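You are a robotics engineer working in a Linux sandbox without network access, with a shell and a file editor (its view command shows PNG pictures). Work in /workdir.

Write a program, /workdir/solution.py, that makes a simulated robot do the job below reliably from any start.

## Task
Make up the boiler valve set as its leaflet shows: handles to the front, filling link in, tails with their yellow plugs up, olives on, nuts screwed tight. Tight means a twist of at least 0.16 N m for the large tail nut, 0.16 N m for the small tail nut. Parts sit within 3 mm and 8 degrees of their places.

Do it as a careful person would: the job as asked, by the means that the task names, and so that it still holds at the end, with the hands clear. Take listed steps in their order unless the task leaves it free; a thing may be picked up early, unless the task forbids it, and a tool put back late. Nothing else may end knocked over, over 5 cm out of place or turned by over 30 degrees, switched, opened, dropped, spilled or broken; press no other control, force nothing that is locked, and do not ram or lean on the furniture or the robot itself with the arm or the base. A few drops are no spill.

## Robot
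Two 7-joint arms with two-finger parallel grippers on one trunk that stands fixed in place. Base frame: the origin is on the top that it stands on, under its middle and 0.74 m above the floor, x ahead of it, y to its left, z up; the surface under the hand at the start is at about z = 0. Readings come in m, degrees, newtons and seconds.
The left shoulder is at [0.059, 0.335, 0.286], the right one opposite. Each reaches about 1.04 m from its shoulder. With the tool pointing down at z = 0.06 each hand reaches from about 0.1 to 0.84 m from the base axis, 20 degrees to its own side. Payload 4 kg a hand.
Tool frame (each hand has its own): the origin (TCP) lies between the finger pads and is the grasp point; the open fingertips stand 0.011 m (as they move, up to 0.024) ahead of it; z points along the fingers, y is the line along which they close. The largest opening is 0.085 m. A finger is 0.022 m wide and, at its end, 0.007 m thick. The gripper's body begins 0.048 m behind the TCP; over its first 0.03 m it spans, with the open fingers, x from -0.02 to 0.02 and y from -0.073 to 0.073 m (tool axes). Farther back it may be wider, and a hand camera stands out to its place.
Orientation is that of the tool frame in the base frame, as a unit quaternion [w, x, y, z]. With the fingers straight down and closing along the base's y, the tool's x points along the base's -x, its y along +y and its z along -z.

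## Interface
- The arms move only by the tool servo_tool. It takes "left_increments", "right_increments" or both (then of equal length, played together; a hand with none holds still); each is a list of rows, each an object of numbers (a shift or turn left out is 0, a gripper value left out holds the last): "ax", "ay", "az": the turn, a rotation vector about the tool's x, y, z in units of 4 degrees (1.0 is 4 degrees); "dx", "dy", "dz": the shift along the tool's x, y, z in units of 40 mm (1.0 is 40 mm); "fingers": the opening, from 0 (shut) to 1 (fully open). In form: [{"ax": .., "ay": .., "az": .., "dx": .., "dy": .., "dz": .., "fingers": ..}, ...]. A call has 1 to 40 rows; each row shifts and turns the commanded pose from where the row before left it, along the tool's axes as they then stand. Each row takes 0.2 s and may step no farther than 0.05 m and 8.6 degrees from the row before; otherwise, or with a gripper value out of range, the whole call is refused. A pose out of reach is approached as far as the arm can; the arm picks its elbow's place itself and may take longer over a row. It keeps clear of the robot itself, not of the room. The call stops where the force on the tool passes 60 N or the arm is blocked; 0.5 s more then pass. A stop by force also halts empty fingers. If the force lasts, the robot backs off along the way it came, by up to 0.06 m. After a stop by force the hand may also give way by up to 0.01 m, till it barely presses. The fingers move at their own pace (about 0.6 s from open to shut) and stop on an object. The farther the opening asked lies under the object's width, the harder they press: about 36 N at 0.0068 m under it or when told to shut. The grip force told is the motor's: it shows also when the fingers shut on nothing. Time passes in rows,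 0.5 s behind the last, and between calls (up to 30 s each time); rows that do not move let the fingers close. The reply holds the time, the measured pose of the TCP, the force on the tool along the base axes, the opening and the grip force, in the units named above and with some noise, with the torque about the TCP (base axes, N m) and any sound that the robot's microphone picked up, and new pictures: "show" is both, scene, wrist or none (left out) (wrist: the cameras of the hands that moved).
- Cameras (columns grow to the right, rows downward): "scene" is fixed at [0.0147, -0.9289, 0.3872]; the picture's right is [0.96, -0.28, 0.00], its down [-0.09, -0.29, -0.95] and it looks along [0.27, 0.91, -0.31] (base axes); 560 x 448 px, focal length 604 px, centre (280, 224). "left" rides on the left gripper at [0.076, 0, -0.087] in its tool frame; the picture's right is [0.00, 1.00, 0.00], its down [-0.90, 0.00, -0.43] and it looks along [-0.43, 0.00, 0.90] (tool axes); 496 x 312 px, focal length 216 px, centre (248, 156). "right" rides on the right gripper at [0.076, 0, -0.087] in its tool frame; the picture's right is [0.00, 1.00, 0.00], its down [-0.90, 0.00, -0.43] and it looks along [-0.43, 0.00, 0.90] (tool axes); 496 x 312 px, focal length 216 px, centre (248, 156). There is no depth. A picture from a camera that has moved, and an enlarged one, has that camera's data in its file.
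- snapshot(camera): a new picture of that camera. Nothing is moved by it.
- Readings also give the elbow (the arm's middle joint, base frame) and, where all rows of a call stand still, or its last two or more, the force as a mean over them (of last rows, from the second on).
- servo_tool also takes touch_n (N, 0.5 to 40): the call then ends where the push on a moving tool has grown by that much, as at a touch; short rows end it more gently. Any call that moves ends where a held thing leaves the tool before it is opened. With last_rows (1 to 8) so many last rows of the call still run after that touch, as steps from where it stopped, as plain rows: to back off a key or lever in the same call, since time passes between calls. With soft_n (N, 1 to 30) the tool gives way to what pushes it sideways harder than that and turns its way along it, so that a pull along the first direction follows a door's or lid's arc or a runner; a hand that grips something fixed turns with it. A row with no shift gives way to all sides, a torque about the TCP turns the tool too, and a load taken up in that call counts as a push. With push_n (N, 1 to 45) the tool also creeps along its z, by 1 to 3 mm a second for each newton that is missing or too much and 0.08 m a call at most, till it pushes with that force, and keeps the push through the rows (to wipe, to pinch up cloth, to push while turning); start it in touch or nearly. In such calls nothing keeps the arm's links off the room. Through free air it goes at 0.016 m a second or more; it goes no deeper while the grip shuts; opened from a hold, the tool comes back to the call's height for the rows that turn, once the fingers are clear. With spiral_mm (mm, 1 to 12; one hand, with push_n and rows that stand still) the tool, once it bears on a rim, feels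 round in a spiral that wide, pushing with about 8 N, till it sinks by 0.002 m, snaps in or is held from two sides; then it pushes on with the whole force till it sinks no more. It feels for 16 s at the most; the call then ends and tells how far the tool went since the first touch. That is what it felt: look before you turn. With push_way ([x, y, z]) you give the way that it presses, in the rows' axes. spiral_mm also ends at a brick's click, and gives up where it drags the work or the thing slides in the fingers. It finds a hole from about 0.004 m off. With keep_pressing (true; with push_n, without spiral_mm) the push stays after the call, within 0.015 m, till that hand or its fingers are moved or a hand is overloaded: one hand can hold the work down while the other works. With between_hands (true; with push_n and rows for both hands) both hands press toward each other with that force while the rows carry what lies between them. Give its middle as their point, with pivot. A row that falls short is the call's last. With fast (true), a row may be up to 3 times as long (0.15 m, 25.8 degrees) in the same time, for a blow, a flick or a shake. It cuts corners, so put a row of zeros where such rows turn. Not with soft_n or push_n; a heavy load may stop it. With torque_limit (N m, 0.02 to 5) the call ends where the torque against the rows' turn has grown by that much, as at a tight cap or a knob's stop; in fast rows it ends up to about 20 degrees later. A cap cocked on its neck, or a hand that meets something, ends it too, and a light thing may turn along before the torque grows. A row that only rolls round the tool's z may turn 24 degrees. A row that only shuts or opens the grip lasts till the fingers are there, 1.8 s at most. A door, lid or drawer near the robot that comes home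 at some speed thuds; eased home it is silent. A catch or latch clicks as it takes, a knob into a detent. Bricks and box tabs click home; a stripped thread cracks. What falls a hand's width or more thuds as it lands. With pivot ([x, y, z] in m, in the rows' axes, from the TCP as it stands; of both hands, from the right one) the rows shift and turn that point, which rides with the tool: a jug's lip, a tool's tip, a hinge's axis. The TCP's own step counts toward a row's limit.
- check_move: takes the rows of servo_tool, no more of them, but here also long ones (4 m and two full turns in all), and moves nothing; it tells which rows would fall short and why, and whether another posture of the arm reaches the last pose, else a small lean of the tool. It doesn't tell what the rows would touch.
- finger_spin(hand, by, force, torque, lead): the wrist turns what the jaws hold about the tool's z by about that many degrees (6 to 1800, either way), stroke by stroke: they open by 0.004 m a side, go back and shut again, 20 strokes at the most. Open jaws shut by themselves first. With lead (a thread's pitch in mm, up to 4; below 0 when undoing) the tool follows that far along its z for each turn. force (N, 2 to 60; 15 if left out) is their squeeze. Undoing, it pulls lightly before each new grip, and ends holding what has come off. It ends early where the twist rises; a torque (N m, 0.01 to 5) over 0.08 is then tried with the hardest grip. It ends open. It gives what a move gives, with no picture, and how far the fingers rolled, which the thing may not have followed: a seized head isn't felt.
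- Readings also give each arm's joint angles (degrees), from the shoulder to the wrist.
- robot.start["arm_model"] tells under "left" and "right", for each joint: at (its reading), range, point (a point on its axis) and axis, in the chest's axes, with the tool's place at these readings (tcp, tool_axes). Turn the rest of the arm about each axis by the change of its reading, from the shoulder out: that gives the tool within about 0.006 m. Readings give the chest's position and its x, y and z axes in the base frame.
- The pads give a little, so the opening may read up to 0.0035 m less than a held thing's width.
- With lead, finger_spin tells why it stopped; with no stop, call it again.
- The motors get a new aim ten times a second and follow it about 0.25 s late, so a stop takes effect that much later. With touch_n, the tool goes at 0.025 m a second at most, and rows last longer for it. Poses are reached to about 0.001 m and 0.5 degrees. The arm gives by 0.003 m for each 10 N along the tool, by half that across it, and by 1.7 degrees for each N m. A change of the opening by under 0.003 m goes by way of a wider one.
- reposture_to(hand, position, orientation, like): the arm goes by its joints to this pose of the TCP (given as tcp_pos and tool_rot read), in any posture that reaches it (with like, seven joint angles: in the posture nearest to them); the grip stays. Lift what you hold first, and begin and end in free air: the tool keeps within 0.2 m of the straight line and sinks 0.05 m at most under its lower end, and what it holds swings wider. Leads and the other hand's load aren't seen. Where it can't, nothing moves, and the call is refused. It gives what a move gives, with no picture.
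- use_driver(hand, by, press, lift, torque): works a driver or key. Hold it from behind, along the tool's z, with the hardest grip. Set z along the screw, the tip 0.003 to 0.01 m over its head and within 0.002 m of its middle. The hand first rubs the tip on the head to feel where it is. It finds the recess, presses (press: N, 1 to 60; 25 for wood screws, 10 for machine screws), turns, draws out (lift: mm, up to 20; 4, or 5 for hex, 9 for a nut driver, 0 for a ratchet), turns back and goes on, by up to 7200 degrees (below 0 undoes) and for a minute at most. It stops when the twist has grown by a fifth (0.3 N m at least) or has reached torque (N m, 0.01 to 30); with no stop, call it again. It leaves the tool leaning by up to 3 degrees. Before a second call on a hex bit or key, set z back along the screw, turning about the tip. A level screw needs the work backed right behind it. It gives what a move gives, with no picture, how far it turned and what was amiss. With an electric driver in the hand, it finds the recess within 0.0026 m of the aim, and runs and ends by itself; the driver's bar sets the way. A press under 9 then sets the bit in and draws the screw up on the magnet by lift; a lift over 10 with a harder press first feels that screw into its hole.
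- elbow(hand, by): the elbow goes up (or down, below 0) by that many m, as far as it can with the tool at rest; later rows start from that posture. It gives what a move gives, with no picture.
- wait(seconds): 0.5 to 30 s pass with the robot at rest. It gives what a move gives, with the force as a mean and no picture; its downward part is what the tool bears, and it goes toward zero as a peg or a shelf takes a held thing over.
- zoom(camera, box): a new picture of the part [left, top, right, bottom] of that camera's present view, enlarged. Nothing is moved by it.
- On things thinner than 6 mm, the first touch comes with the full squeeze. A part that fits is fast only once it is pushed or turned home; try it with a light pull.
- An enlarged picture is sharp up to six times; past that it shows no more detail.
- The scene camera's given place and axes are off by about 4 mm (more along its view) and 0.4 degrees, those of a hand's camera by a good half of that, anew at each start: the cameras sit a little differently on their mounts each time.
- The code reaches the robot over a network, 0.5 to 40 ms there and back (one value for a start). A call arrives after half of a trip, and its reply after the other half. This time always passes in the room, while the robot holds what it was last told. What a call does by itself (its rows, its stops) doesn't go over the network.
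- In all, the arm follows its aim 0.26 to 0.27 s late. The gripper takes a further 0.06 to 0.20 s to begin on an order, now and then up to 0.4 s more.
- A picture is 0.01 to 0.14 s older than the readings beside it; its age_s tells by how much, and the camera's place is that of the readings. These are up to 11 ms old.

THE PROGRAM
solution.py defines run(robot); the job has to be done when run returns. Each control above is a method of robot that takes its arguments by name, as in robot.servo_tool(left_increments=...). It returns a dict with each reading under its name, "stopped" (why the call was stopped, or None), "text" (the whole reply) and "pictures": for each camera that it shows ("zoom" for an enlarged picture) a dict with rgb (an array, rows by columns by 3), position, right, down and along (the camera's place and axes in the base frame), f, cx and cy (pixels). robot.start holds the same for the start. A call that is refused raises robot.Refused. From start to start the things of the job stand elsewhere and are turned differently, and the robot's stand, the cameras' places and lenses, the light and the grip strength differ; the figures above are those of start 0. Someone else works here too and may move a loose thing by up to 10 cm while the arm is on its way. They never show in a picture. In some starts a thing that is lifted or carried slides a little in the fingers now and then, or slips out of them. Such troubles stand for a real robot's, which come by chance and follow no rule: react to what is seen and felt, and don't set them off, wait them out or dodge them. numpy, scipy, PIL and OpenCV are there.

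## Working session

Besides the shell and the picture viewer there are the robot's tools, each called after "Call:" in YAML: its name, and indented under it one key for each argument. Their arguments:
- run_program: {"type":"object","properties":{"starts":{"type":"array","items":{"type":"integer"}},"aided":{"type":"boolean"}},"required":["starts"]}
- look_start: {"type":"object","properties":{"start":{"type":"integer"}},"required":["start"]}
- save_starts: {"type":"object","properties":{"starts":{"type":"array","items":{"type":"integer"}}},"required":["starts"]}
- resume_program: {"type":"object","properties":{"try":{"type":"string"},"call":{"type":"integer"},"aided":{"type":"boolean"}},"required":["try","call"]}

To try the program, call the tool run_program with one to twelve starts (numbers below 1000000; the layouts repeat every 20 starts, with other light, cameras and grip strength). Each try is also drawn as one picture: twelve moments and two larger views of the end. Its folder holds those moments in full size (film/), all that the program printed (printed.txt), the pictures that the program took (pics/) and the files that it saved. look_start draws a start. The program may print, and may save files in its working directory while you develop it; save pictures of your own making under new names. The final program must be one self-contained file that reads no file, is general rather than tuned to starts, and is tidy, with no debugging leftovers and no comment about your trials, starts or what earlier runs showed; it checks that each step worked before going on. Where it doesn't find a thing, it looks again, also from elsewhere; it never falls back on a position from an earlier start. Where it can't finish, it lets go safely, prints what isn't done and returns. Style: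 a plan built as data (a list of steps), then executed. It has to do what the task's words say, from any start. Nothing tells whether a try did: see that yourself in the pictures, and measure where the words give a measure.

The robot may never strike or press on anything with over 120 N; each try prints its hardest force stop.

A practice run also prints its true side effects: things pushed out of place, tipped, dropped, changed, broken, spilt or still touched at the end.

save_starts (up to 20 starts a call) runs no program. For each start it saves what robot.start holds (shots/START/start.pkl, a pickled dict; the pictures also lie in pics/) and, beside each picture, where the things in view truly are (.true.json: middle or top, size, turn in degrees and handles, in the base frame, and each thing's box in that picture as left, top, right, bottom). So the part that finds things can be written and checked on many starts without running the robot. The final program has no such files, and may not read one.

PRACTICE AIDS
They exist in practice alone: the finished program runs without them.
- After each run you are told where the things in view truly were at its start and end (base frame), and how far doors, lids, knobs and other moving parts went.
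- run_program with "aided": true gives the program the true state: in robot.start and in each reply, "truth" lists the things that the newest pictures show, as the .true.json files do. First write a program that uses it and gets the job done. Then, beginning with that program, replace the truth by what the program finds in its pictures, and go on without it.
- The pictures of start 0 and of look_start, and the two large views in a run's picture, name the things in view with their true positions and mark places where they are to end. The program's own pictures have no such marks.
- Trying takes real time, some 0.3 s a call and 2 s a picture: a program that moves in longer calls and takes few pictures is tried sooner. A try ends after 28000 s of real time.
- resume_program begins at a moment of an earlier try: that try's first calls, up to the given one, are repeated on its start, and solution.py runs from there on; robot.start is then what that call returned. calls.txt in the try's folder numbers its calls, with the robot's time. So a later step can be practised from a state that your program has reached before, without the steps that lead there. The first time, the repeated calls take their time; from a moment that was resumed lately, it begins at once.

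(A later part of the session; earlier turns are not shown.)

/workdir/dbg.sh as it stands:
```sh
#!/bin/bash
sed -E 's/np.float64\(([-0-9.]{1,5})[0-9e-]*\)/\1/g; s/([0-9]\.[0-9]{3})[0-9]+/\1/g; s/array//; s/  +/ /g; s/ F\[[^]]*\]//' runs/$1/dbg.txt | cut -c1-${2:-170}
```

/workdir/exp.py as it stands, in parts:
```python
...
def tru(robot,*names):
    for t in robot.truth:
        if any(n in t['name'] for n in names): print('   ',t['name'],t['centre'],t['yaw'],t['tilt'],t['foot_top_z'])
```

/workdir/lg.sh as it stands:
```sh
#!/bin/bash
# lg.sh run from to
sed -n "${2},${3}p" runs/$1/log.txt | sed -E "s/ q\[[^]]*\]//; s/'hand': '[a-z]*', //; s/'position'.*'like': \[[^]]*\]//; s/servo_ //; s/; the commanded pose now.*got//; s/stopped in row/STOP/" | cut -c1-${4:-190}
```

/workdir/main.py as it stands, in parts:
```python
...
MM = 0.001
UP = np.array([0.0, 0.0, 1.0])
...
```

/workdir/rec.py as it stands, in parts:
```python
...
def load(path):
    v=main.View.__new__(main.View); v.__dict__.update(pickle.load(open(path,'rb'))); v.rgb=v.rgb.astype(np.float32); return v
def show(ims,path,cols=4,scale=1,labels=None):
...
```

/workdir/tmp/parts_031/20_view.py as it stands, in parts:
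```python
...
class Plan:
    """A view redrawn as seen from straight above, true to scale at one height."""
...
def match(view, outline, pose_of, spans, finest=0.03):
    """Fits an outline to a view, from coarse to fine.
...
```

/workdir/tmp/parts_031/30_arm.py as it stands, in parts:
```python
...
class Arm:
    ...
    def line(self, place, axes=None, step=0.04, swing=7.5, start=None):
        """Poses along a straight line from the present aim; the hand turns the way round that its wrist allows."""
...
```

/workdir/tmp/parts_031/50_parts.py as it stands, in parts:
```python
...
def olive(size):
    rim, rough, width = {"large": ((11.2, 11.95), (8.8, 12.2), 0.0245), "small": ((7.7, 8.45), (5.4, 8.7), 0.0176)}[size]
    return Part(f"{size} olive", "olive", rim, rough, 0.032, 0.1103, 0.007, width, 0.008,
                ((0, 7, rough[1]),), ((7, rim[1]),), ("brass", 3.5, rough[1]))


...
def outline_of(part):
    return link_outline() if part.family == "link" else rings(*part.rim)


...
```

View /workdir/tmp/a.png

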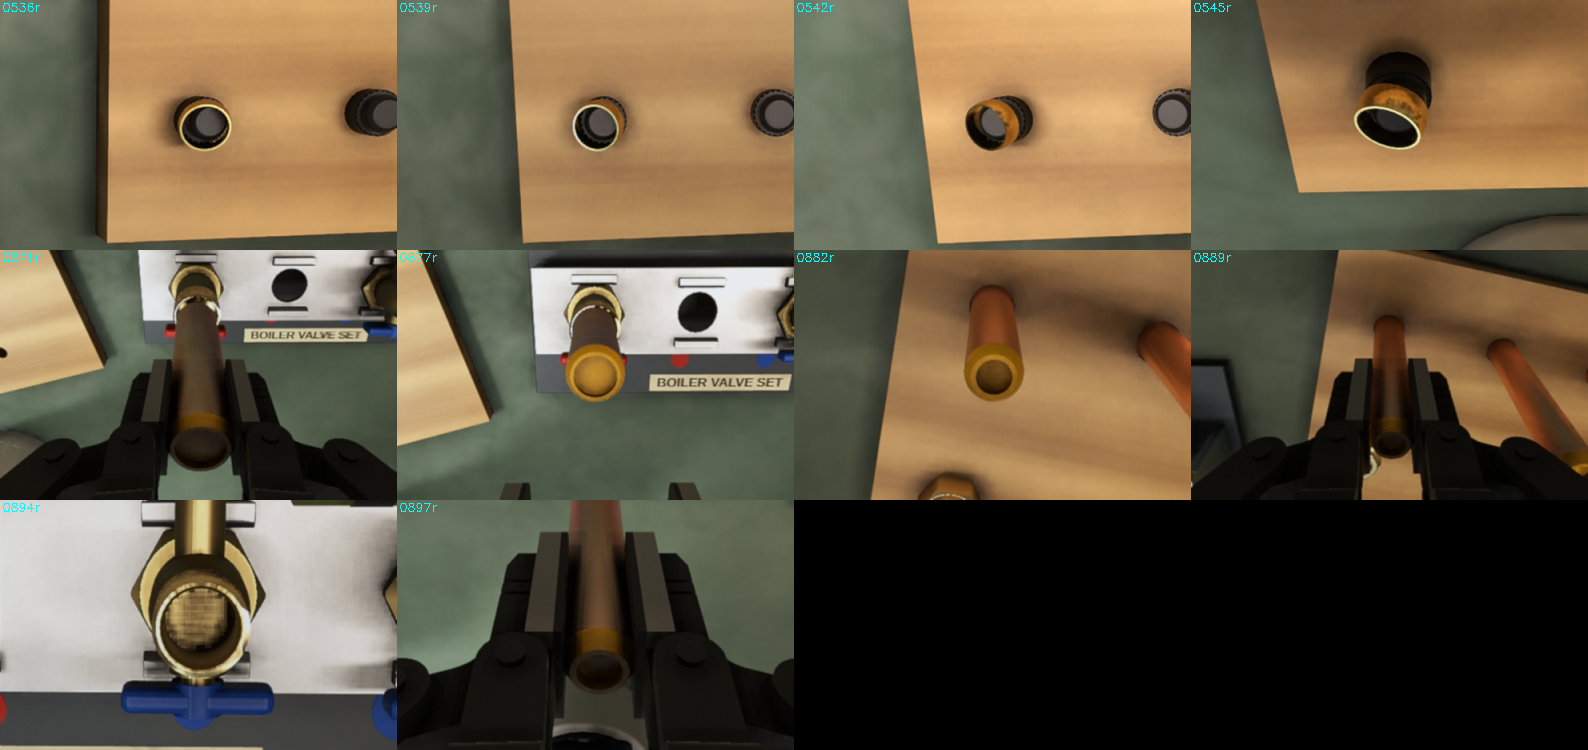

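```bash
cd /workdir; ./lg.sh 031_start48 966 974 210; cat > t13.py <<'E'
# in-hand olive: truth vs 2-dof match
from exp import *
import glob,re
from t2 import part_of
rows=[]
for d in sorted(glob.glob('runs/02[69]_*')+glob.glob('runs/031_*')):
    L=open(d+'/dbg.txt').read().split('\n')
    for i,l in enumerate(L):
        m=re.match(r'#(\d+) t\d+ (\w+) olive shift w([\d.]+)',l)
        if not m: continue
        n=int(m.group(1)); f=f'{d}/v/{n:04d}r.pkl'
        try: v=load(f)
        except: continue
        p=olive(m.group(2))
        T=[t for t in v.truth if t['name']==m.group(2)+' tail olive' and np.linalg.norm(np.array(t['centre'])-v.tcp)<0.04]
        if not T: continue
        t=T[0]; top=np.array(t['centre'])+UP*0.0035
        x=v.tool[:,0]*(1,1,0); x/=np.linalg.norm(x)
        top=top-v.tool[:,1]*((top-v.tcp)@v.tool[:,1])
        best,score=match(v,outline_of(p),lambda r:(top+r[:,:1]*MM*x+r[:,1:2]*MM*UP,np.eye(3)[None]),[4,3])
        pitch=np.degrees(np.arcsin(v.tool[2,0]))
        rows.append((d[5:],n,m.group(2)[0],float(m.group(3)),round(pitch),t['tilt'],*np.round(best,1),round(score,2)))
pickle.dump(rows,open('tmp/ol.pkl','wb'))
for s in 'ls':
    a=np.array([r[3:] for r in rows if r[2]==s]); print(s,len(a),'mean',a.mean(0),'sd',a.std(0))
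    for r in sorted([r for r in rows if r[2]==s],key=lambda r:-abs(r[6]))[:7]: print('  ',*r)
E
OMP_NUM_THREADS=1 python3 t13.py
```

```text
#966 1310.6 r n1  p[202.2, -360.1, 45.8] F[0.7, -0.4, 0.5] T[0.0, 0.0, 0.02] w36.6 g0.0 J[-11, 34, -6, 138, 10, 35, -4]  
#967 1311.3 r n1  p[202.2, -360.2, 45.7] F[-0.4, 0.5, -0.4] T[0.02, -0.02, -0.02] w36.6 g0.1 J[-11, 34, -6, 138, 10, 35, -4]  
#968 1312.2 r n1  p[202.3, -360.4, 45.7] F[0.6, -2.1, 0.2] T[0.03, -0.03, 0.01] w25.6 g26.0 J[-11, 34, -6, 138, 10, 35, -4]  
#969 1312.9 r n1  p[202.3, -360.4, 45.7] F[0.3, -0.7, 0.2] T[-0.04, 0.0, -0.02] w25.6 g25.7 J[-11, 34, -6, 138, 10, 35, -4]  
#970 zoom {'camera': 'right', 'box': [123, 109, 379, 270]}
#971 1315.3 r n9  p[202.9, -359.9, 47.5] F[-0.1, 0.9, -4.0] T[-0.02, -0.04, 0.13] w25.6 g25.3 J[-11, 34, -6, 138, 10, 35, -4]  
#972 1316.5 r n3 {'touch_n': 3.5} p[202.7, -360.7, 63.2] F[-0.3, -0.7, 0.2] T[-0.04, 0.0, 0.0] w25.6 g25.7 J[-12, 31, -6, 137, 9, 39, -3]  
#973 1317.2 r n1  p[202.8, -360.6, 63.1] F[-0.8, -0.2, -0.3] T[0.03, -0.01, -0.04] w25.6 g26.3 J[-12, 31, -6, 137, 9, 39, -3]  
#974 zoom {'camera': 'right', 'box': [182, 157, 320, 244]}
l 23 mean [ 24.76 -13.3    1.04   0.67   0.66   0.58] sd [0.31 8.21 0.81 0.81 0.52 0.05]
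   031_start48 1127 l 25.1 -22 3 3.0 1.7 0.49
   029_start21 557 l 24.9 -20 2 1.9 1.2 0.53
   031_start41 498 l 24.7 -20 2 1.7 1.1 0.53
   029_start25 399 l 24.7 -6 2 1.4 1.3 0.62
   031_start45 800 l 24.4 -6 2 1.3 1.2 0.64
   031_start50 413 l 24.7 -20 1 1.2 1.1 0.54
   029_start23 550 l 24.6 -4 2 1.0 1.0 0.61
s 25 mean [ 17.84 -13.68   7.92  -0.52  -0.02   0.58] sd [ 0.34  7.41 35.17  1.16  0.86  0.07]
   029_start25 442 s 17.6 -6 9 3.1 3.2 0.57
   031_start50 457 s 17.6 -28 1 -2.9 -0.7 0.55
   031_start44 602 s 17.3 -18 1 -2.1 -1.8 0.51
   031_start50 501 s 17.7 -26 0 -2.1 -1.1 0.49
   031_start40 445 s 18.2 -22 0 -2.0 0.1 0.51
   031_start48 1035 s 18.4 -8 1 -1.4 -0.9 0.63
   029_start21 425 s 17.4 -22 1 -1.3 -0.5 0.46
```

```bash
cd /workdir; cat > t13.py <<'E'
# in-hand olive: true slide between grip and lift
from exp import *
import glob,re
rows=[]
for d in sorted(glob.glob('runs/02[69]_*')+glob.glob('runs/031_*')):
    L=open(d+'/dbg.txt').read().split('\n'); log={int(l.split()[0][1:]):l for l in open(d+'/log.txt')}
    for i,l in enumerate(L):
        m=re.match(r'#(\d+) t\d+ (\w+) olive shift w([\d.]+) F\[.*?\] \((?:np.float64\()?([-\d.e]+)',l)
        if not m: continue
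        n=int(m.group(1)); g=int(L[i-1].split()[0][1:])+2
        try: v=load(f'{d}/v/{n:04d}r.pkl'); u=load(f'{d}/v/{g:04d}r.pkl')
        except Exception as e: continue
        def at(v):
            T=[t for t in v.truth if t['name']==m.group(2)+' tail olive' and np.linalg.norm(np.array(t['centre'])-v.tcp)<0.04]
            return T and (T[0], np.array(T[0]['centre'])-v.tcp)
        a,b=at(u),at(v)
        if not a or not b: continue
        s=(b[1]-a[1])*1000; hov=next((re.search(r'err\[(.*?)\]',x).group(1) for x in L[i+1:i+4] if ' hover ' in x and 'err' in x),'')
        F=[re.search(r'F\[(.*?)\]',log[k]).group(1).split(',')[2] for k in (g+1,g+2)]
        rows.append((m.group(2)[0],round(np.degrees(np.arcsin(v.tool[2,0]))),d[5:].replace('start',''),f"w{m.group(3)} g{re.search(r' g([0-9.]+)',log[g+1]).group(1)} slide {s[0]:.1f} {s[2]:.1f} tilt{b[0]['tilt']} meas {float(m.group(4)):.1f} F{F[0]},{F[1]} hov[{' '.join(hov.split())}]"))
for r in sorted(rows): print(*r)
E
OMP_NUM_THREADS=1 python3 t13.py
```

```text
l -26 031_48 w25.6 g25.3 slide -0.5 -1.4 tilt0 meas 1.8 F -4.0, 0.2 hov[-2.2 -0.3 -1.8]
l -22 031_44 w24.3 g39.6 slide 0.3 -0.1 tilt0 meas -0.7 F 0.1, -0.2 hov[0.9 0.3 0.2]
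l -22 031_44 w24.4 g39.4 slide -0.1 0.1 tilt1 meas 1.2 F 0.2, 0.3 hov[]
l -22 031_48 w25.1 g26.3 slide -1.0 -1.2 tilt3 meas 3.0 F -5.1, 1.2 hov[-3.5 -0.1 -1.7]
l -20 029_21 w24.9 g38.8 slide 0.7 -0.3 tilt2 meas 2.5 F -4.3, 0.0 hov[-1.3 0.1 -1.]
l -20 031_40 w25.0 g32.6 slide 0.3 -0.4 tilt1 meas 1.4 F -3.7, -0.6 hov[-0.8 -0.1 -1.2]
l -20 031_41 w24.7 g40.9 slide 0.3 -0.1 tilt2 meas 1.5 F -4.7, -0.9 hov[]
l -20 031_50 w24.7 g26.0 slide -0.3 -0.6 tilt1 meas 0.7 F -4.1, -0.7 hov[-0.4 -0.2 -0.8]
l -16 029_21 w24.8 g39.0 slide 0.8 -0.2 tilt0 meas 2.6 F -4.3, -0.7 hov[-1.5 0.7 -1.7]
l -16 029_22 w24.8 g24.7 slide 0.2 -1.4 tilt0 meas 1.3 F -3.8, -0.3 hov[-2. 0.4 -1.2]
l -16 029_22 w24.8 g25.0 slide -0.3 -0.5 tilt1 meas 1.9 F -3.3, -0.3 hov[-1.4 -0.4 -1.8]
l -16 031_40 w25.0 g32.4 slide -1.6 -0.1 tilt1 meas 0.4 F -0.9, 0.0 hov[-0.8 0.4 -2.1]
l -16 031_41 w24.7 g40.6 slide 2.4 0.0 tilt0 meas 2.5 F -3.6, -0.1 hov[-0.7 -0.4 -1.1]
l -16 031_42 w24.3 g44.0 slide 0.6 -0.2 tilt1 meas 1.2 F -5.0, 0.1 hov[-0.4 0.1 -1.]
l -16 031_42 w24.9 g43.4 slide -0.1 -0.8 tilt0 meas 1.0 F 1.0, -0.2 hov[-0.7 0.2 -1.4]
l -6 029_25 w24.7 g21.8 slide -1.8 -1.0 tilt2 meas -0.4 F -4.0, 0.8 hov[-1.1 -0.1 -1.7]
l -6 031_45 w24.4 g39.8 slide -0.2 -0.1 tilt2 meas 1.0 F -4.3, 0.0 hov[-0.5 -0.6 -0.4]
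l -4 029_23 w24.6 g41.0 slide 0.8 -0.3 tilt2 meas 2.1 F -1.8, 0.5 hov[-0.8 -0.6 -1.5]
l -2 029_25 w25.0 g21.7 slide -1.0 -1.5 tilt1 meas -0.2 F 0.8, 0.1 hov[-1.2 0.5 -2.6]
l -2 031_43 w24.5 g35.4 slide 0.8 -0.4 tilt1 meas 1.0 F -4.1, -0.8 hov[-0.6 0.4 -2.]
l -2 031_45 w24.8 g39.7 slide -0.2 0.4 tilt1 meas 0.5 F -4.4, -0.9 hov[-0.2 -0.4 -0.8]
l 0 029_23 w25.2 g40.6 slide 0.2 -0.4 tilt1 meas 0.7 F -4.5, -0.5 hov[-0.5 -0.1 -1.8]
l 0 031_43 w24.3 g34.6 slide 0.5 -0.7 tilt1 meas 0.8 F -2.9, -0.1 hov[-0.3 0.6 -1.2]
s -28 031_50 w17.6 g25.3 slide 0.6 -0.7 tilt1 meas -0.1 F 1.3, -0.5 hov[1.2 -0.4 -0.2]
s -26 031_50 w17.7 g25.6 slide 0.9 -0.0 tilt0 meas -0.1 F -0.7, -0.1 hov[]
s -22 029_21 w17.4 g39.1 slide 0.9 1.7 tilt1 meas -3.1 F 1.2, 0.3 hov[3.8 -0.5 2.1]
s -22 031_40 w18.2 g32.7 slide 0.5 -0.7 tilt0 meas -0.7 F 0.0, 0.0 hov[1.3 -0.1 0.8]
s -22 031_41 w17.9 g41.7 slide 0.5 -0.4 tilt0 meas -0.8 F 0.3, 0.4 hov[0.4 0.2 -0.]
s -20 029_21 w17.5 g38.6 slide -0.6 0.8 tilt0 meas -1.2 F -0.4, -0.9 hov[1.1 -0.5 0.5]
s -20 031_40 w18.0 g32.5 slide 0.9 0.3 tilt0 meas -0.8 F -0.5, 0.5 hov[1.1 0.3 -0.4]
s -20 031_41 w17.7 g40.3 slide 0.1 -0.4 tilt0 meas -0.6 F -0.5, 0.5 hov[2.1 -0.3 -0.3]
s -18 031_44 w17.3 g39.7 slide -0.1 0.9 tilt1 meas -1.2 F 0.3, -0.8 hov[]
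s -16 029_22 w18.0 g25.3 slide -0.3 -0.1 tilt1 meas -0.3 F 0.6, -0.4 hov[0.1 0.2 -0.4]
s -16 031_42 w17.9 g44.0 slide 0.2 -0.3 tilt0 meas -0.8 F -0.3, 0.4 hov[1.9 -0.4 0.4]
s -16 031_48 w18.4 g26.0 slide -0.1 -0.2 tilt1 meas -0.1 F -0.3, -1.2 hov[-0.5 0.4 -0.5]
s -12 029_22 w18.3 g24.6 slide 0.0 -0.1 tilt0 meas -1.6 F -0.1, -0.4 hov[1.8 -0.3 1.]
s -12 031_42 w18.2 g44.7 slide -0.1 -0.5 tilt0 meas -0.2 F -0.6, -0.3 hov[0.6 -0.4 0.3]
s -12 031_44 w17.5 g39.8 slide -0.4 0.2 tilt0 meas -0.6 F 0.2, -0.8 hov[0.3 -0.3 -0.1]
s -12 031_45 w18.2 g39.6 slide 0.2 -0.3 tilt180 meas -0.0 F 1.0, 0.3 hov[0.2 0.3 -0.4]
s -8 031_48 w18.4 g25.8 slide 0.1 -0.2 tilt1 meas -0.1 F -0.4, 0.3 hov[]
s -6 029_25 w17.6 g21.8 slide 0.4 -0.2 tilt9 meas -1.1 F 0.5, -0.9 hov[0.5 0.2 1.3]
s -6 029_25 w18.2 g22.1 slide -0.3 -0.3 tilt0 meas -0.3 F 0.1, -0.6 hov[0.2 0.4 0.2]
s -6 031_45 w17.5 g17.3 slide -0.7 0.8 tilt1 meas -1.5 F 0.4, 0.1 hov[]
s -6 031_45 w17.5 g39.6 slide 0.0 -0.4 tilt0 meas -0.1 F 0.0, -0.3 hov[0.7 0.2 0.]
s -4 029_23 w17.9 g40.3 slide 0.0 -0.3 tilt0 meas 0.1 F 0.3, 0.1 hov[-0.4 0.5 -0.7]
s -4 029_23 w18.0 g40.9 slide 1.0 -0.7 tilt0 meas 0.3 F 0.0, -0.7 hov[-0.2 0.1 -1.1]
s -4 031_43 w17.3 g34.8 slide -0.2 -0.1 tilt1 meas 0.0 F -0.3, -0.3 hov[0.7 0.4 0.5]
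s -4 031_43 w17.7 g34.5 slide 0.7 -0.4 tilt1 meas -0.3 F 0.5, 0.3 hov[-0.1 0.1 -0.1]
```

```bash
cd /workdir; python3 - <<'E'
from exp import *
ims=[];lab=[]
for d,n in (('031_start48',974),('031_start48',1127),('031_start41',498),('031_start45',800),('031_start50',457),('029_start21',425),('031_start48',970),('031_start48',992),('031_start48',978)):
    v=load(f'runs/{d}/v/{n:04d}r.pkl'); ims.append(v.rgb); lab.append(f'{d} {n}')
show(ims,'tmp/a.png',3,1,lab)
E
```

```text
(no output)
```

View /workdir/tmp/a.png

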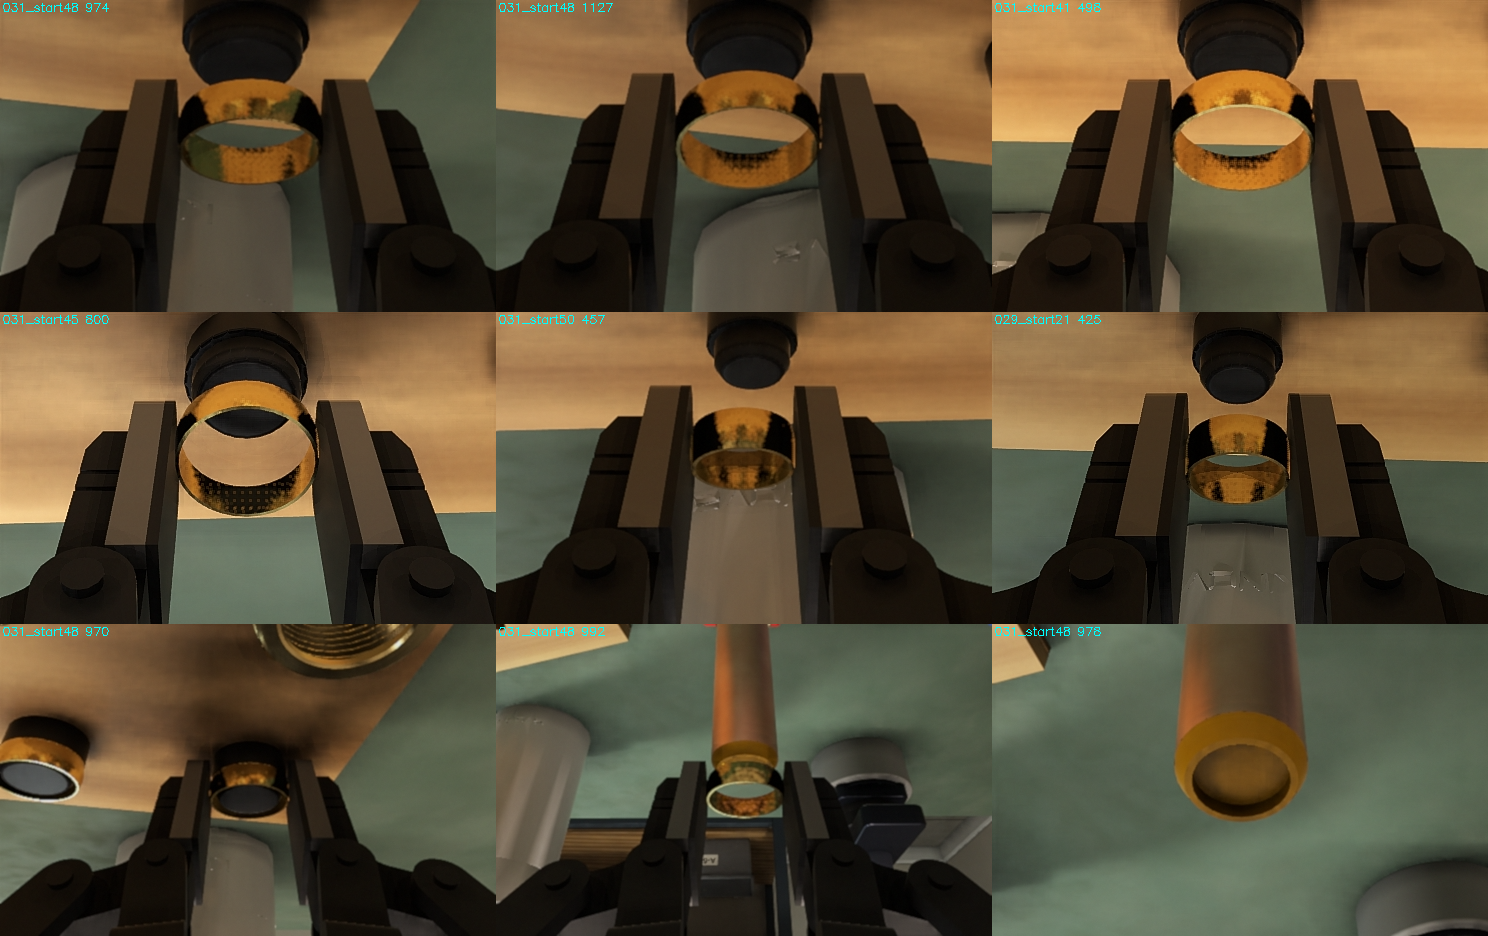

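```bash
cd /workdir; ./lg.sh 031_start48 1228 1249 215 | cut -c1-215; ./dbg.sh 031_start45 200 | grep -A14 -E "DROP 15|#836" | grep -vE "^(small|large|fill)| truth|examined w8... $" | cut -c1-150
```

```text
#1228 1584.8 repost r n0 {} p[500.0, -339.7, 290.3] F[0.3, -0.4, 0.3] T[0.01, 0.01, 0.02] w24.2 g25.5 J[6, 9, 9, 102, -2, 54, 4]  
#1229 1585.8 r n2  p[499.9, -339.4, 290.2] F[-0.1, 0.5, -0.1] T[0.0, 0.0, 0.02] w24.2 g25.7 J[6, 9, 9, 102, -2, 54, 4]  
#1230 1586.5 r n1 {'show': 'wrist'} p[499.9, -339.4, 290.2] F[0.8, 0.5, -0.3] T[0.0, -0.01, 0.0] w24.2 g26.4 J[6, 9, 9, 102, -2, 54, 4]  
#1231 1589.9 r n14  p[543.7, -339.3, 44.3] F[0.6, 0.1, 1.4] T[-0.01, -0.02, 0.01] w24.2 g25.4 J[2, 56, 6, 71, -4, 75, 4]  
#1232 1592.1 r n12 {'touch_n': 3} p[544.4, -339.2, 26.3] F[-0.4, -0.2, 0.6] T[0.0, 0.0, 0.02] w24.2 g25.5 J[2, 58, 6, 72, -4, 73, 4] STOP 9 (right hand): the force on the tool changed by as much as was asked 
#1233 1593.6 r n3  p[544.3, -339.2, 26.2] F[-0.1, -0.2, -0.3] T[-0.04, -0.01, 0.01] w28.3 g0.0 J[2, 58, 6, 72, -4, 73, 4]  
#1234 1594.8 r n1  p[544.3, -339.2, 26.2] F[-0.4, -0.1, -0.7] T[-0.02, 0.03, -0.01] w44.5 g0.0 J[2, 58, 6, 72, -4, 73, 4]  
#1235 1595.9 r n4  p[541.6, -340.0, 41.6] F[1.4, 0.8, 0.4] T[0.0, 0.0, 0.0] w44.5 g0.0 J[2, 57, 6, 70, -4, 76, 4] STOP 4 (right hand): the arm was blocked (hand on something outside); the commanded pose is now the m
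#1236 1597.0 r n3  p[541.5, -340.0, 41.7] F[-0.3, -0.1, 0.7] T[0.03, 0.03, 0.0] w44.5 g0.1 J[2, 57, 6, 70, -4, 76, 4]  {'the right wrist leant on something, up to 8 N': '', 'hardest press of base, trunk or arm so fa
#1237 1598.0 r n1  p[541.5, -340.0, 41.7] F[0.5, -0.4, -0.4] T[0.0, 0.03, 0.01] w36.5 g0.0 J[2, 57, 6, 70, -4, 76, 4]  {'the right wrist leant on something, up to 8 N': '', 'hardest press of base, trunk or arm so fa
#1238 1600.2 r n9  p[542.0, -341.0, 189.8] F[-0.3, 0.2, -0.8] T[-0.03, 0.0, 0.02] w36.5 g0.1 J[2, 46, 6, 62, -3, 95, 4] STOP 9 (right hand): the arm was blocked; the commanded pose is now the measured one {'the righ
#1239 1601.4 r n3  p[541.8, -341.0, 189.9] F[-0.3, -0.1, 0.0] T[-0.01, 0.0, -0.02] w36.5 g0.1 J[2, 46, 6, 62, -3, 95, 4]  {'the right wrist leant on something, up to 8 N': '', 'hardest press of base, trunk or arm so
#1240 1602.1 r n1  p[541.8, -341.0, 189.9] F[0.9, -0.3, 1.1] T[-0.02, -0.03, 0.03] w36.5 g0.0 J[2, 46, 6, 62, -3, 95, 4]  {'the right wrist leant on something, up to 8 N': '', 'hardest press of base, trunk or arm so
#1241 1603.1 r n2  p[532.4, -341.6, 195.8] F[-0.4, -0.5, 0.5] T[-0.01, -0.01, 0.01] w36.5 g0.1 J[2, 46, 6, 62, -3, 97, 4] STOP 2 (right hand): the arm was blocked (hand on something outside); the commanded pose is n
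#1242 1604.0 r n3  p[522.7, -341.5, 202.7] F[-0.1, -1.1, 1.5] T[0.01, -0.07, 0.01] w36.5 g0.1 J[1, 46, 6, 62, -3, 99, 4] STOP 3 (right hand): the arm was blocked; the commanded pose is now the measured one {'the rig
#1243 1605.2 r n3  p[522.3, -341.6, 202.0] F[-0.5, 0.6, 0.0] T[-0.01, 0.03, -0.01] w36.5 g0.0 J[2, 46, 6, 62, -3, 99, 4]  {'hardest press of base, trunk or arm so far': '58 N', 'stops so far': 4}
#1244 1605.9 r n1  p[522.3, -341.6, 202.1] F[-0.1, -0.8, -0.5] T[0.04, 0.01, 0.0] w36.5 g0.0 J[2, 46, 6, 62, -3, 99, 4]  {'hardest press of base, trunk or arm so far': '58 N', 'stops so far': 4}
#1245 1606.6 r n1  p[523.3, -341.3, 220.9] F[0.7, 0.6, -0.3] T[0.02, -0.02, -0.01] w36.5 g0.1 J[1, 46, 6, 60, -3, 102, 4]  {'the right wrist leant on something, up to 14 N': '', 'hardest press of base, trunk or arm 
#1246 1607.5 r n9  p[515.3, -341.5, 226.3] F[0.1, 0.1, -0.2] T[0.04, 0.02, 0.01] w84.9 g0.0 J[1, 46, 6, 60, -3, 104, 4] STOP 3 (right hand): the arm was blocked (hand on something outside); the commanded pose is now
#1247 1608.7 r n3  p[515.1, -341.5, 226.3] F[-0.7, -1.1, 0.1] T[0.02, -0.01, 0.01] w84.9 g0.1 J[1, 46, 6, 60, -3, 104, 4]  {'hardest press of base, trunk or arm so far': '58 N', 'stops so far': 5}
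#1248 1609.7 r n9  p[507.3, -341.1, 235.1] F[0.4, -0.3, -0.4] T[0.0, -0.02, -0.02] w84.9 g0.0 J[1, 45, 6, 60, -2, 106, 4] STOP 3 (right hand): the arm was blocked; the commanded pose is now the measured one {'the ri
#1249 1610.8 r n3  p[507.1, -341.2, 234.7] F[0.2, -0.9, 0.7] T[0.04, -0.01, -0.02] w84.9 g0.0 J[1, 45, 6, 60, -2, 106, 4]  {'hardest press of base, trunk or arm so far': '58 N', 'stops so far': 6}
#836 t1035 large nut trouble w0.0 the right arm did not get through: stopped in row 8 (right hand): the held thing left the tool; the commanded pose i
#852 t1053 large nut strays w85.4 (([ 358.8, -437.3, 170.8]), [(array([ 357.65, -435.55, 35.5 ]), 0, 0.67), (array([ 369.75, -373.97, 35.5 ]), 0, 0.66
#867 t1079 large nut examined w85.4 (([ 357.58, -435.66, 35.5 ]), 0, 0.66)
#870 t1086 large nut confirm w52.4 (([ 357.58, -435.66, 35.5 ]), (array([ 0.36, -0.44, 0.04]), 7.5))
#874 t1092 large nut gripped w32.4 err[-0.3 -0.1 0.5] yaw-53.0 tilt0
#881 t1100 large nut target w32.4 (([335.43, 79.29, 181. ]), 0.025, 0.630) err[ 0.3 0.2 -0.1] yaw30.0 tilt0
#890 t1107 large nut hover w32.4 (-0.91, 0.594) err[-0.3 0.6 -0.5] yaw30.0 tilt0
#893 t1114 large nut down w32.4 5.519
#910 t1134 small nut strays w85.1 (([ 358.8, -437.3, 170.8]), [(array([ 367.94, -311.75, 35.5 ]), 0, 0.69), (array([ 370.27, -373.95, 17. ]), 180, 0.6
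#925 t1160 small nut examined w85.1 (([ 367.84, -311.99, 35.5 ]), 0, 0.67)
#928 t1167 small nut confirm w43.9 (([ 367.84, -311.99, 35.5 ]), (array([ 0.37, -0.31, 0.04]), 31.5))
#933 t1174 small nut gripped w23.4 err[ 0.2 -0.3 0.4] yaw-89.0 tilt0
#940 t1182 small nut target w23.4 (([335.03, 12.56, 181. ]), 0.025, 0.637) err[-0.1 -0.2 0.2] yaw-31.0 tilt0
--
DROP 15 small nut 0.174
#1011 t1279 small nut trouble w0.0 dropped
#1027 t1297 small nut strays w85.5 (([ 364. , -251.2, 194.7]), [(array([ 363.44, -249.33, 35.5 ]), 0, 0.64), (array([ 369.7 , -373.84, 17. ]), 180, 0.
#1042 t1326 small nut examined w85.5 (([ 363.55, -249.79, 35.5 ]), 0, 0.67)
#1045 t1332 small nut confirm w43.2 (([ 363.55, -249.79, 35.5 ]), (array([ 0.36, -0.25, 0.04]), 32.0))
#1049 t1338 small nut gripped w23.5 err[-0.3 0.4 0.5] yaw-88.0 tilt0
#1056 t1345 small nut target w23.5 (([334.7 , -53.71, 181. ]), 0.025, 0.655) err[ 0.4 0.1 -0. ] yaw-30.0 tilt0
#1062 t1350 small nut hover w23.5 (-0.95, 0.729) err[-0. -0.3 -0.8] yaw-30.0 tilt0
#1065 t1356 small nut down w23.5 5.556
#1082 t1378 large nut strays w85.2 (([ 364. , -251.2, 194.7]), [(array([ 369.76, -373.69, 35.5 ]), 0, 0.66)])
#1097 t1402 large nut examined w85.2 (([ 370.01, -373.96, 35.5 ]), 0, 0.69)
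#1100 t1409 large nut confirm w52.4 (([ 370.01, -373.96, 35.5 ]), (array([ 0.37, -0.37, 0.04]), 32.5))
```

```bash
cd /workdir; python3 - <<'E'
from exp import *
import glob,json
for n in range(0,20,4):
    T={}
    for f in glob.glob(f'shots/{n}/pics/*.true.json'):
        d=json.load(open(f)); d=d if isinstance(d,list) else d.get('things',d)
        for t in d: T[t['name']]=t
    j=np.array(T['valve jig']['centre'])
    print(n,j,[(k[:12],np.round(np.array(t['centre'])-j*(1,1,0),3).tolist(),t.get('size'),t['yaw']) for k,t in T.items() if any(w in k for w in('leaflet','crate','tray'))][:3])
ims=[]
for d,n,a,j in(('031_start51',120,'l',(0.285,0.08)),('031_start48',1230,'r',(0.285,0.03)),('031_start49',310,'r',(0.335,-0.07))):
    v=load(f'runs/{d}/v/{n:04d}{a}.pkl'); s=1 if a=='l' else -1
    p=Plan(v,np.array([j[0]+0.2,j[1]+0.35*s,0]),(0.3,0.3),0.0015); im=(p.rgb*p.seen[...,None])[::-1,::-1].astype(np.uint8).copy()
    for k in range(7):
        y=int(k*0.1/0.0015); cv2.line(im,(0,y),(12,y),(255,0,255),1); cv2.putText(im,f'{0.5-k*0.1:.1f}',(14,y+4),0,0.35,(255,0,255)); cv2.line(im,(y,388),(y,400),(255,0,255)); cv2.putText(im,f'{0.35*s+0.3-k*0.1:.2f}',(y+2,385),0,0.35,(255,0,255))
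    ims.append(im)
show(ims,'tmp/a.png',3)
E
```

```text
Traceback (most recent call last):
  File "<stdin>", line 8, in <module>
KeyError: 'valve jig'
```

View /workdir/tmp/a.png

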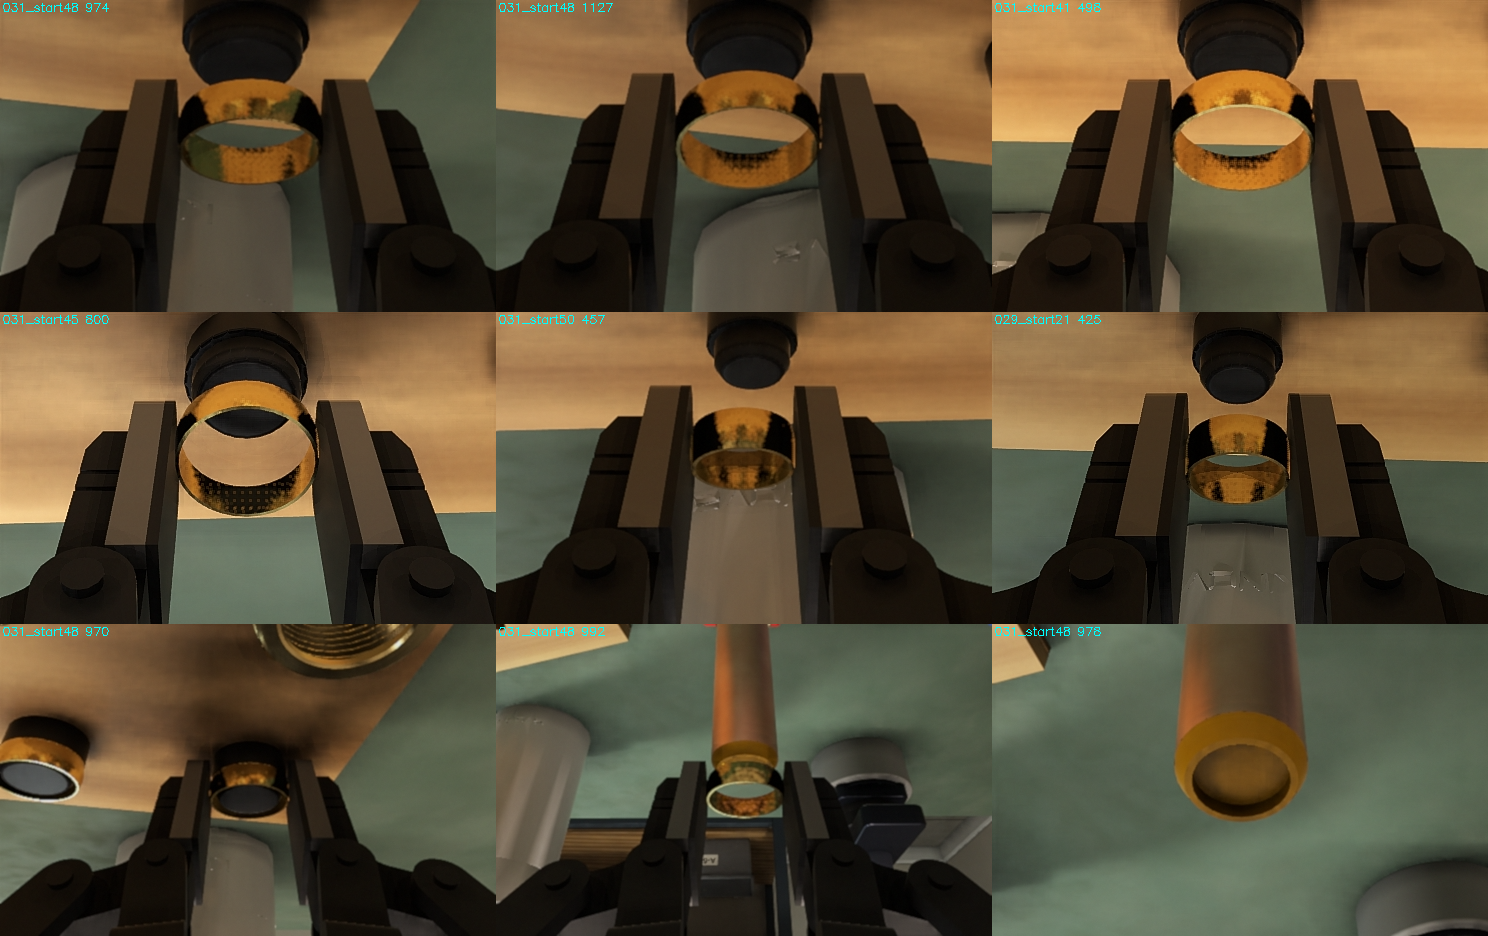

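View /workdir/start0/pics/000_scene.png

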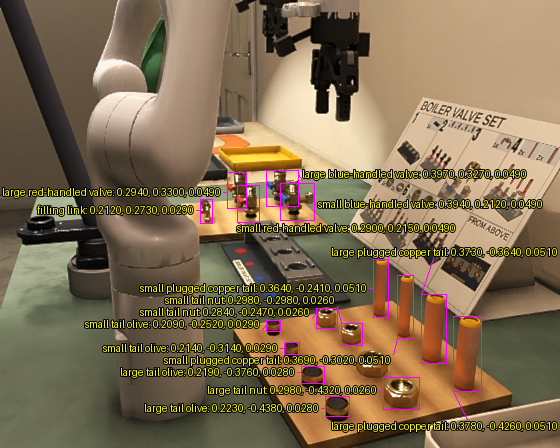

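```bash
cd /workdir; python3 - <<'E'
from exp import *
import glob,json
seen=set()
for d,j in(('031_start50',(0.285,-0.02)),('031_start44',(0.335,0.03))):
  for f in sorted(glob.glob(f'runs/{d}/v/*.pkl'))[::5]:
    for t in pickle.load(open(f,'rb')).get('truth') or []:
        if any(w in t['name'] for w in('leaflet','crate','tray','shirt')) and (d,t['name']) not in seen:
            seen.add((d,t['name'])); print(d,t['name'],np.round(np.array(t['centre'])[:2]-j,3),t.get('size'),t['yaw'],t['foot_top_z'])
ims=[]
for d,n,a,j in(('031_start51',120,'l',(0.285,0.08)),('031_start48',1230,'r',(0.285,0.03)),('031_start49',310,'r',(0.335,-0.07))):
    v=load(f'runs/{d}/v/{n:04d}{a}.pkl'); s=1 if a=='l' else -1
    p=Plan(v,np.array([j[0]+0.2,j[1]+0.35*s,0]),(0.3,0.3),0.0015); im=(p.rgb*p.seen[...,None])[::-1,::-1].astype(np.uint8).copy()
    for k in range(7):
        y=int(k*0.1/0.0015); cv2.line(im,(0,y),(12,y),(255,0,255),1); cv2.putText(im,f'{0.5-k*0.1:.1f}',(14,y+4),0,0.35,(255,0,255)); cv2.line(im,(y,388),(y,400),(255,0,255)); cv2.putText(im,f'{0.35*s+0.3-k*0.1:.2f}',(y+2,385),0,0.35,(255,0,255))
    ims.append(im)
show(ims,'tmp/a.png',3)
E
```

```text
031_start50 valve set leaflet [ 0.28 -0.  ] [0.42, 0.193, 0.265] -90.0 [0.0, 0.265]Traceback (most recent call last):
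  File "<stdin>", line 8, in <module>
KeyError: 'yaw'
```

View /workdir/tmp/a.png

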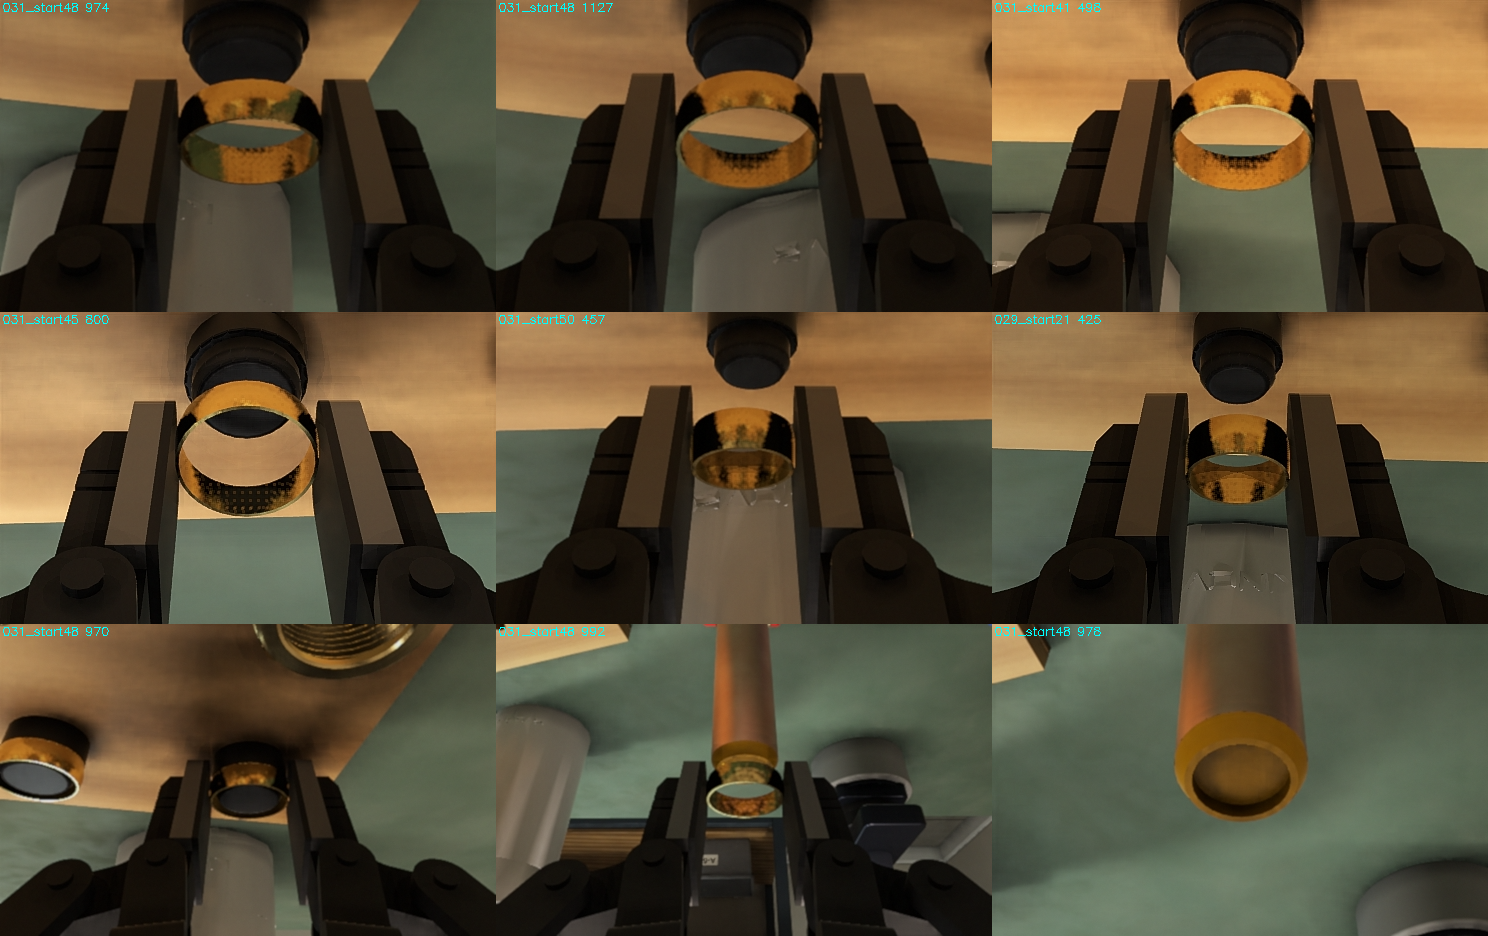

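```bash
cd /workdir; rm tmp/a.png; python3 - <<'E'
from exp import *
import glob,json
seen=set()
for d,j in(('031_start50',(0.285,-0.02)),('031_start44',(0.335,0.03))):
  for f in sorted(glob.glob(f'runs/{d}/v/*.pkl'))[::5]:
    for t in pickle.load(open(f,'rb')).get('truth') or []:
        if any(w in t['name'] for w in('leaflet','crate','tray')) and (d,t['name']) not in seen:
            seen.add((d,t['name'])); print(d,t['name'],np.round(np.array(t['centre'])[:2]-j,3),t.get('size'),t.get('foot_top_z'))
ims=[]
for d,n,a,j in(('031_start51',120,'l',(0.285,0.08)),('031_start48',1230,'r',(0.285,0.03)),('031_start49',310,'r',(0.335,-0.07))):
    v=load(f'runs/{d}/v/{n:04d}{a}.pkl'); s=1 if a=='l' else -1
    p=Plan(v,np.array([j[0]+0.2,j[1]+0.35*s,0]),(0.3,0.3),0.0015); im=(p.rgb*p.seen[...,None])[::-1,::-1].astype(np.uint8).copy()
    for k in range(7):
        y=int(k*0.1/0.0015); cv2.line(im,(0,y),(12,y),(255,0,255),1); cv2.putText(im,f'{0.5-k*0.1:.1f}',(14,y+4),0,0.35,(255,0,255)); cv2.line(im,(y,388),(y,400),(255,0,255)); cv2.putText(im,f'{0.35*s+0.3-k*0.1:.2f}',(y+2,385),0,0.35,(255,0,255))
    ims.append(im)
show(ims,'tmp/a.png',3)
E
```

```text
031_start50 valve set leaflet [ 0.28 -0.  ] [0.42, 0.193, 0.265] [0.0, 0.265]
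031_start50 wash crate [ 0.17 -0.81] [0.63, 0.37, 0.05] [0.0, 0.05]
```

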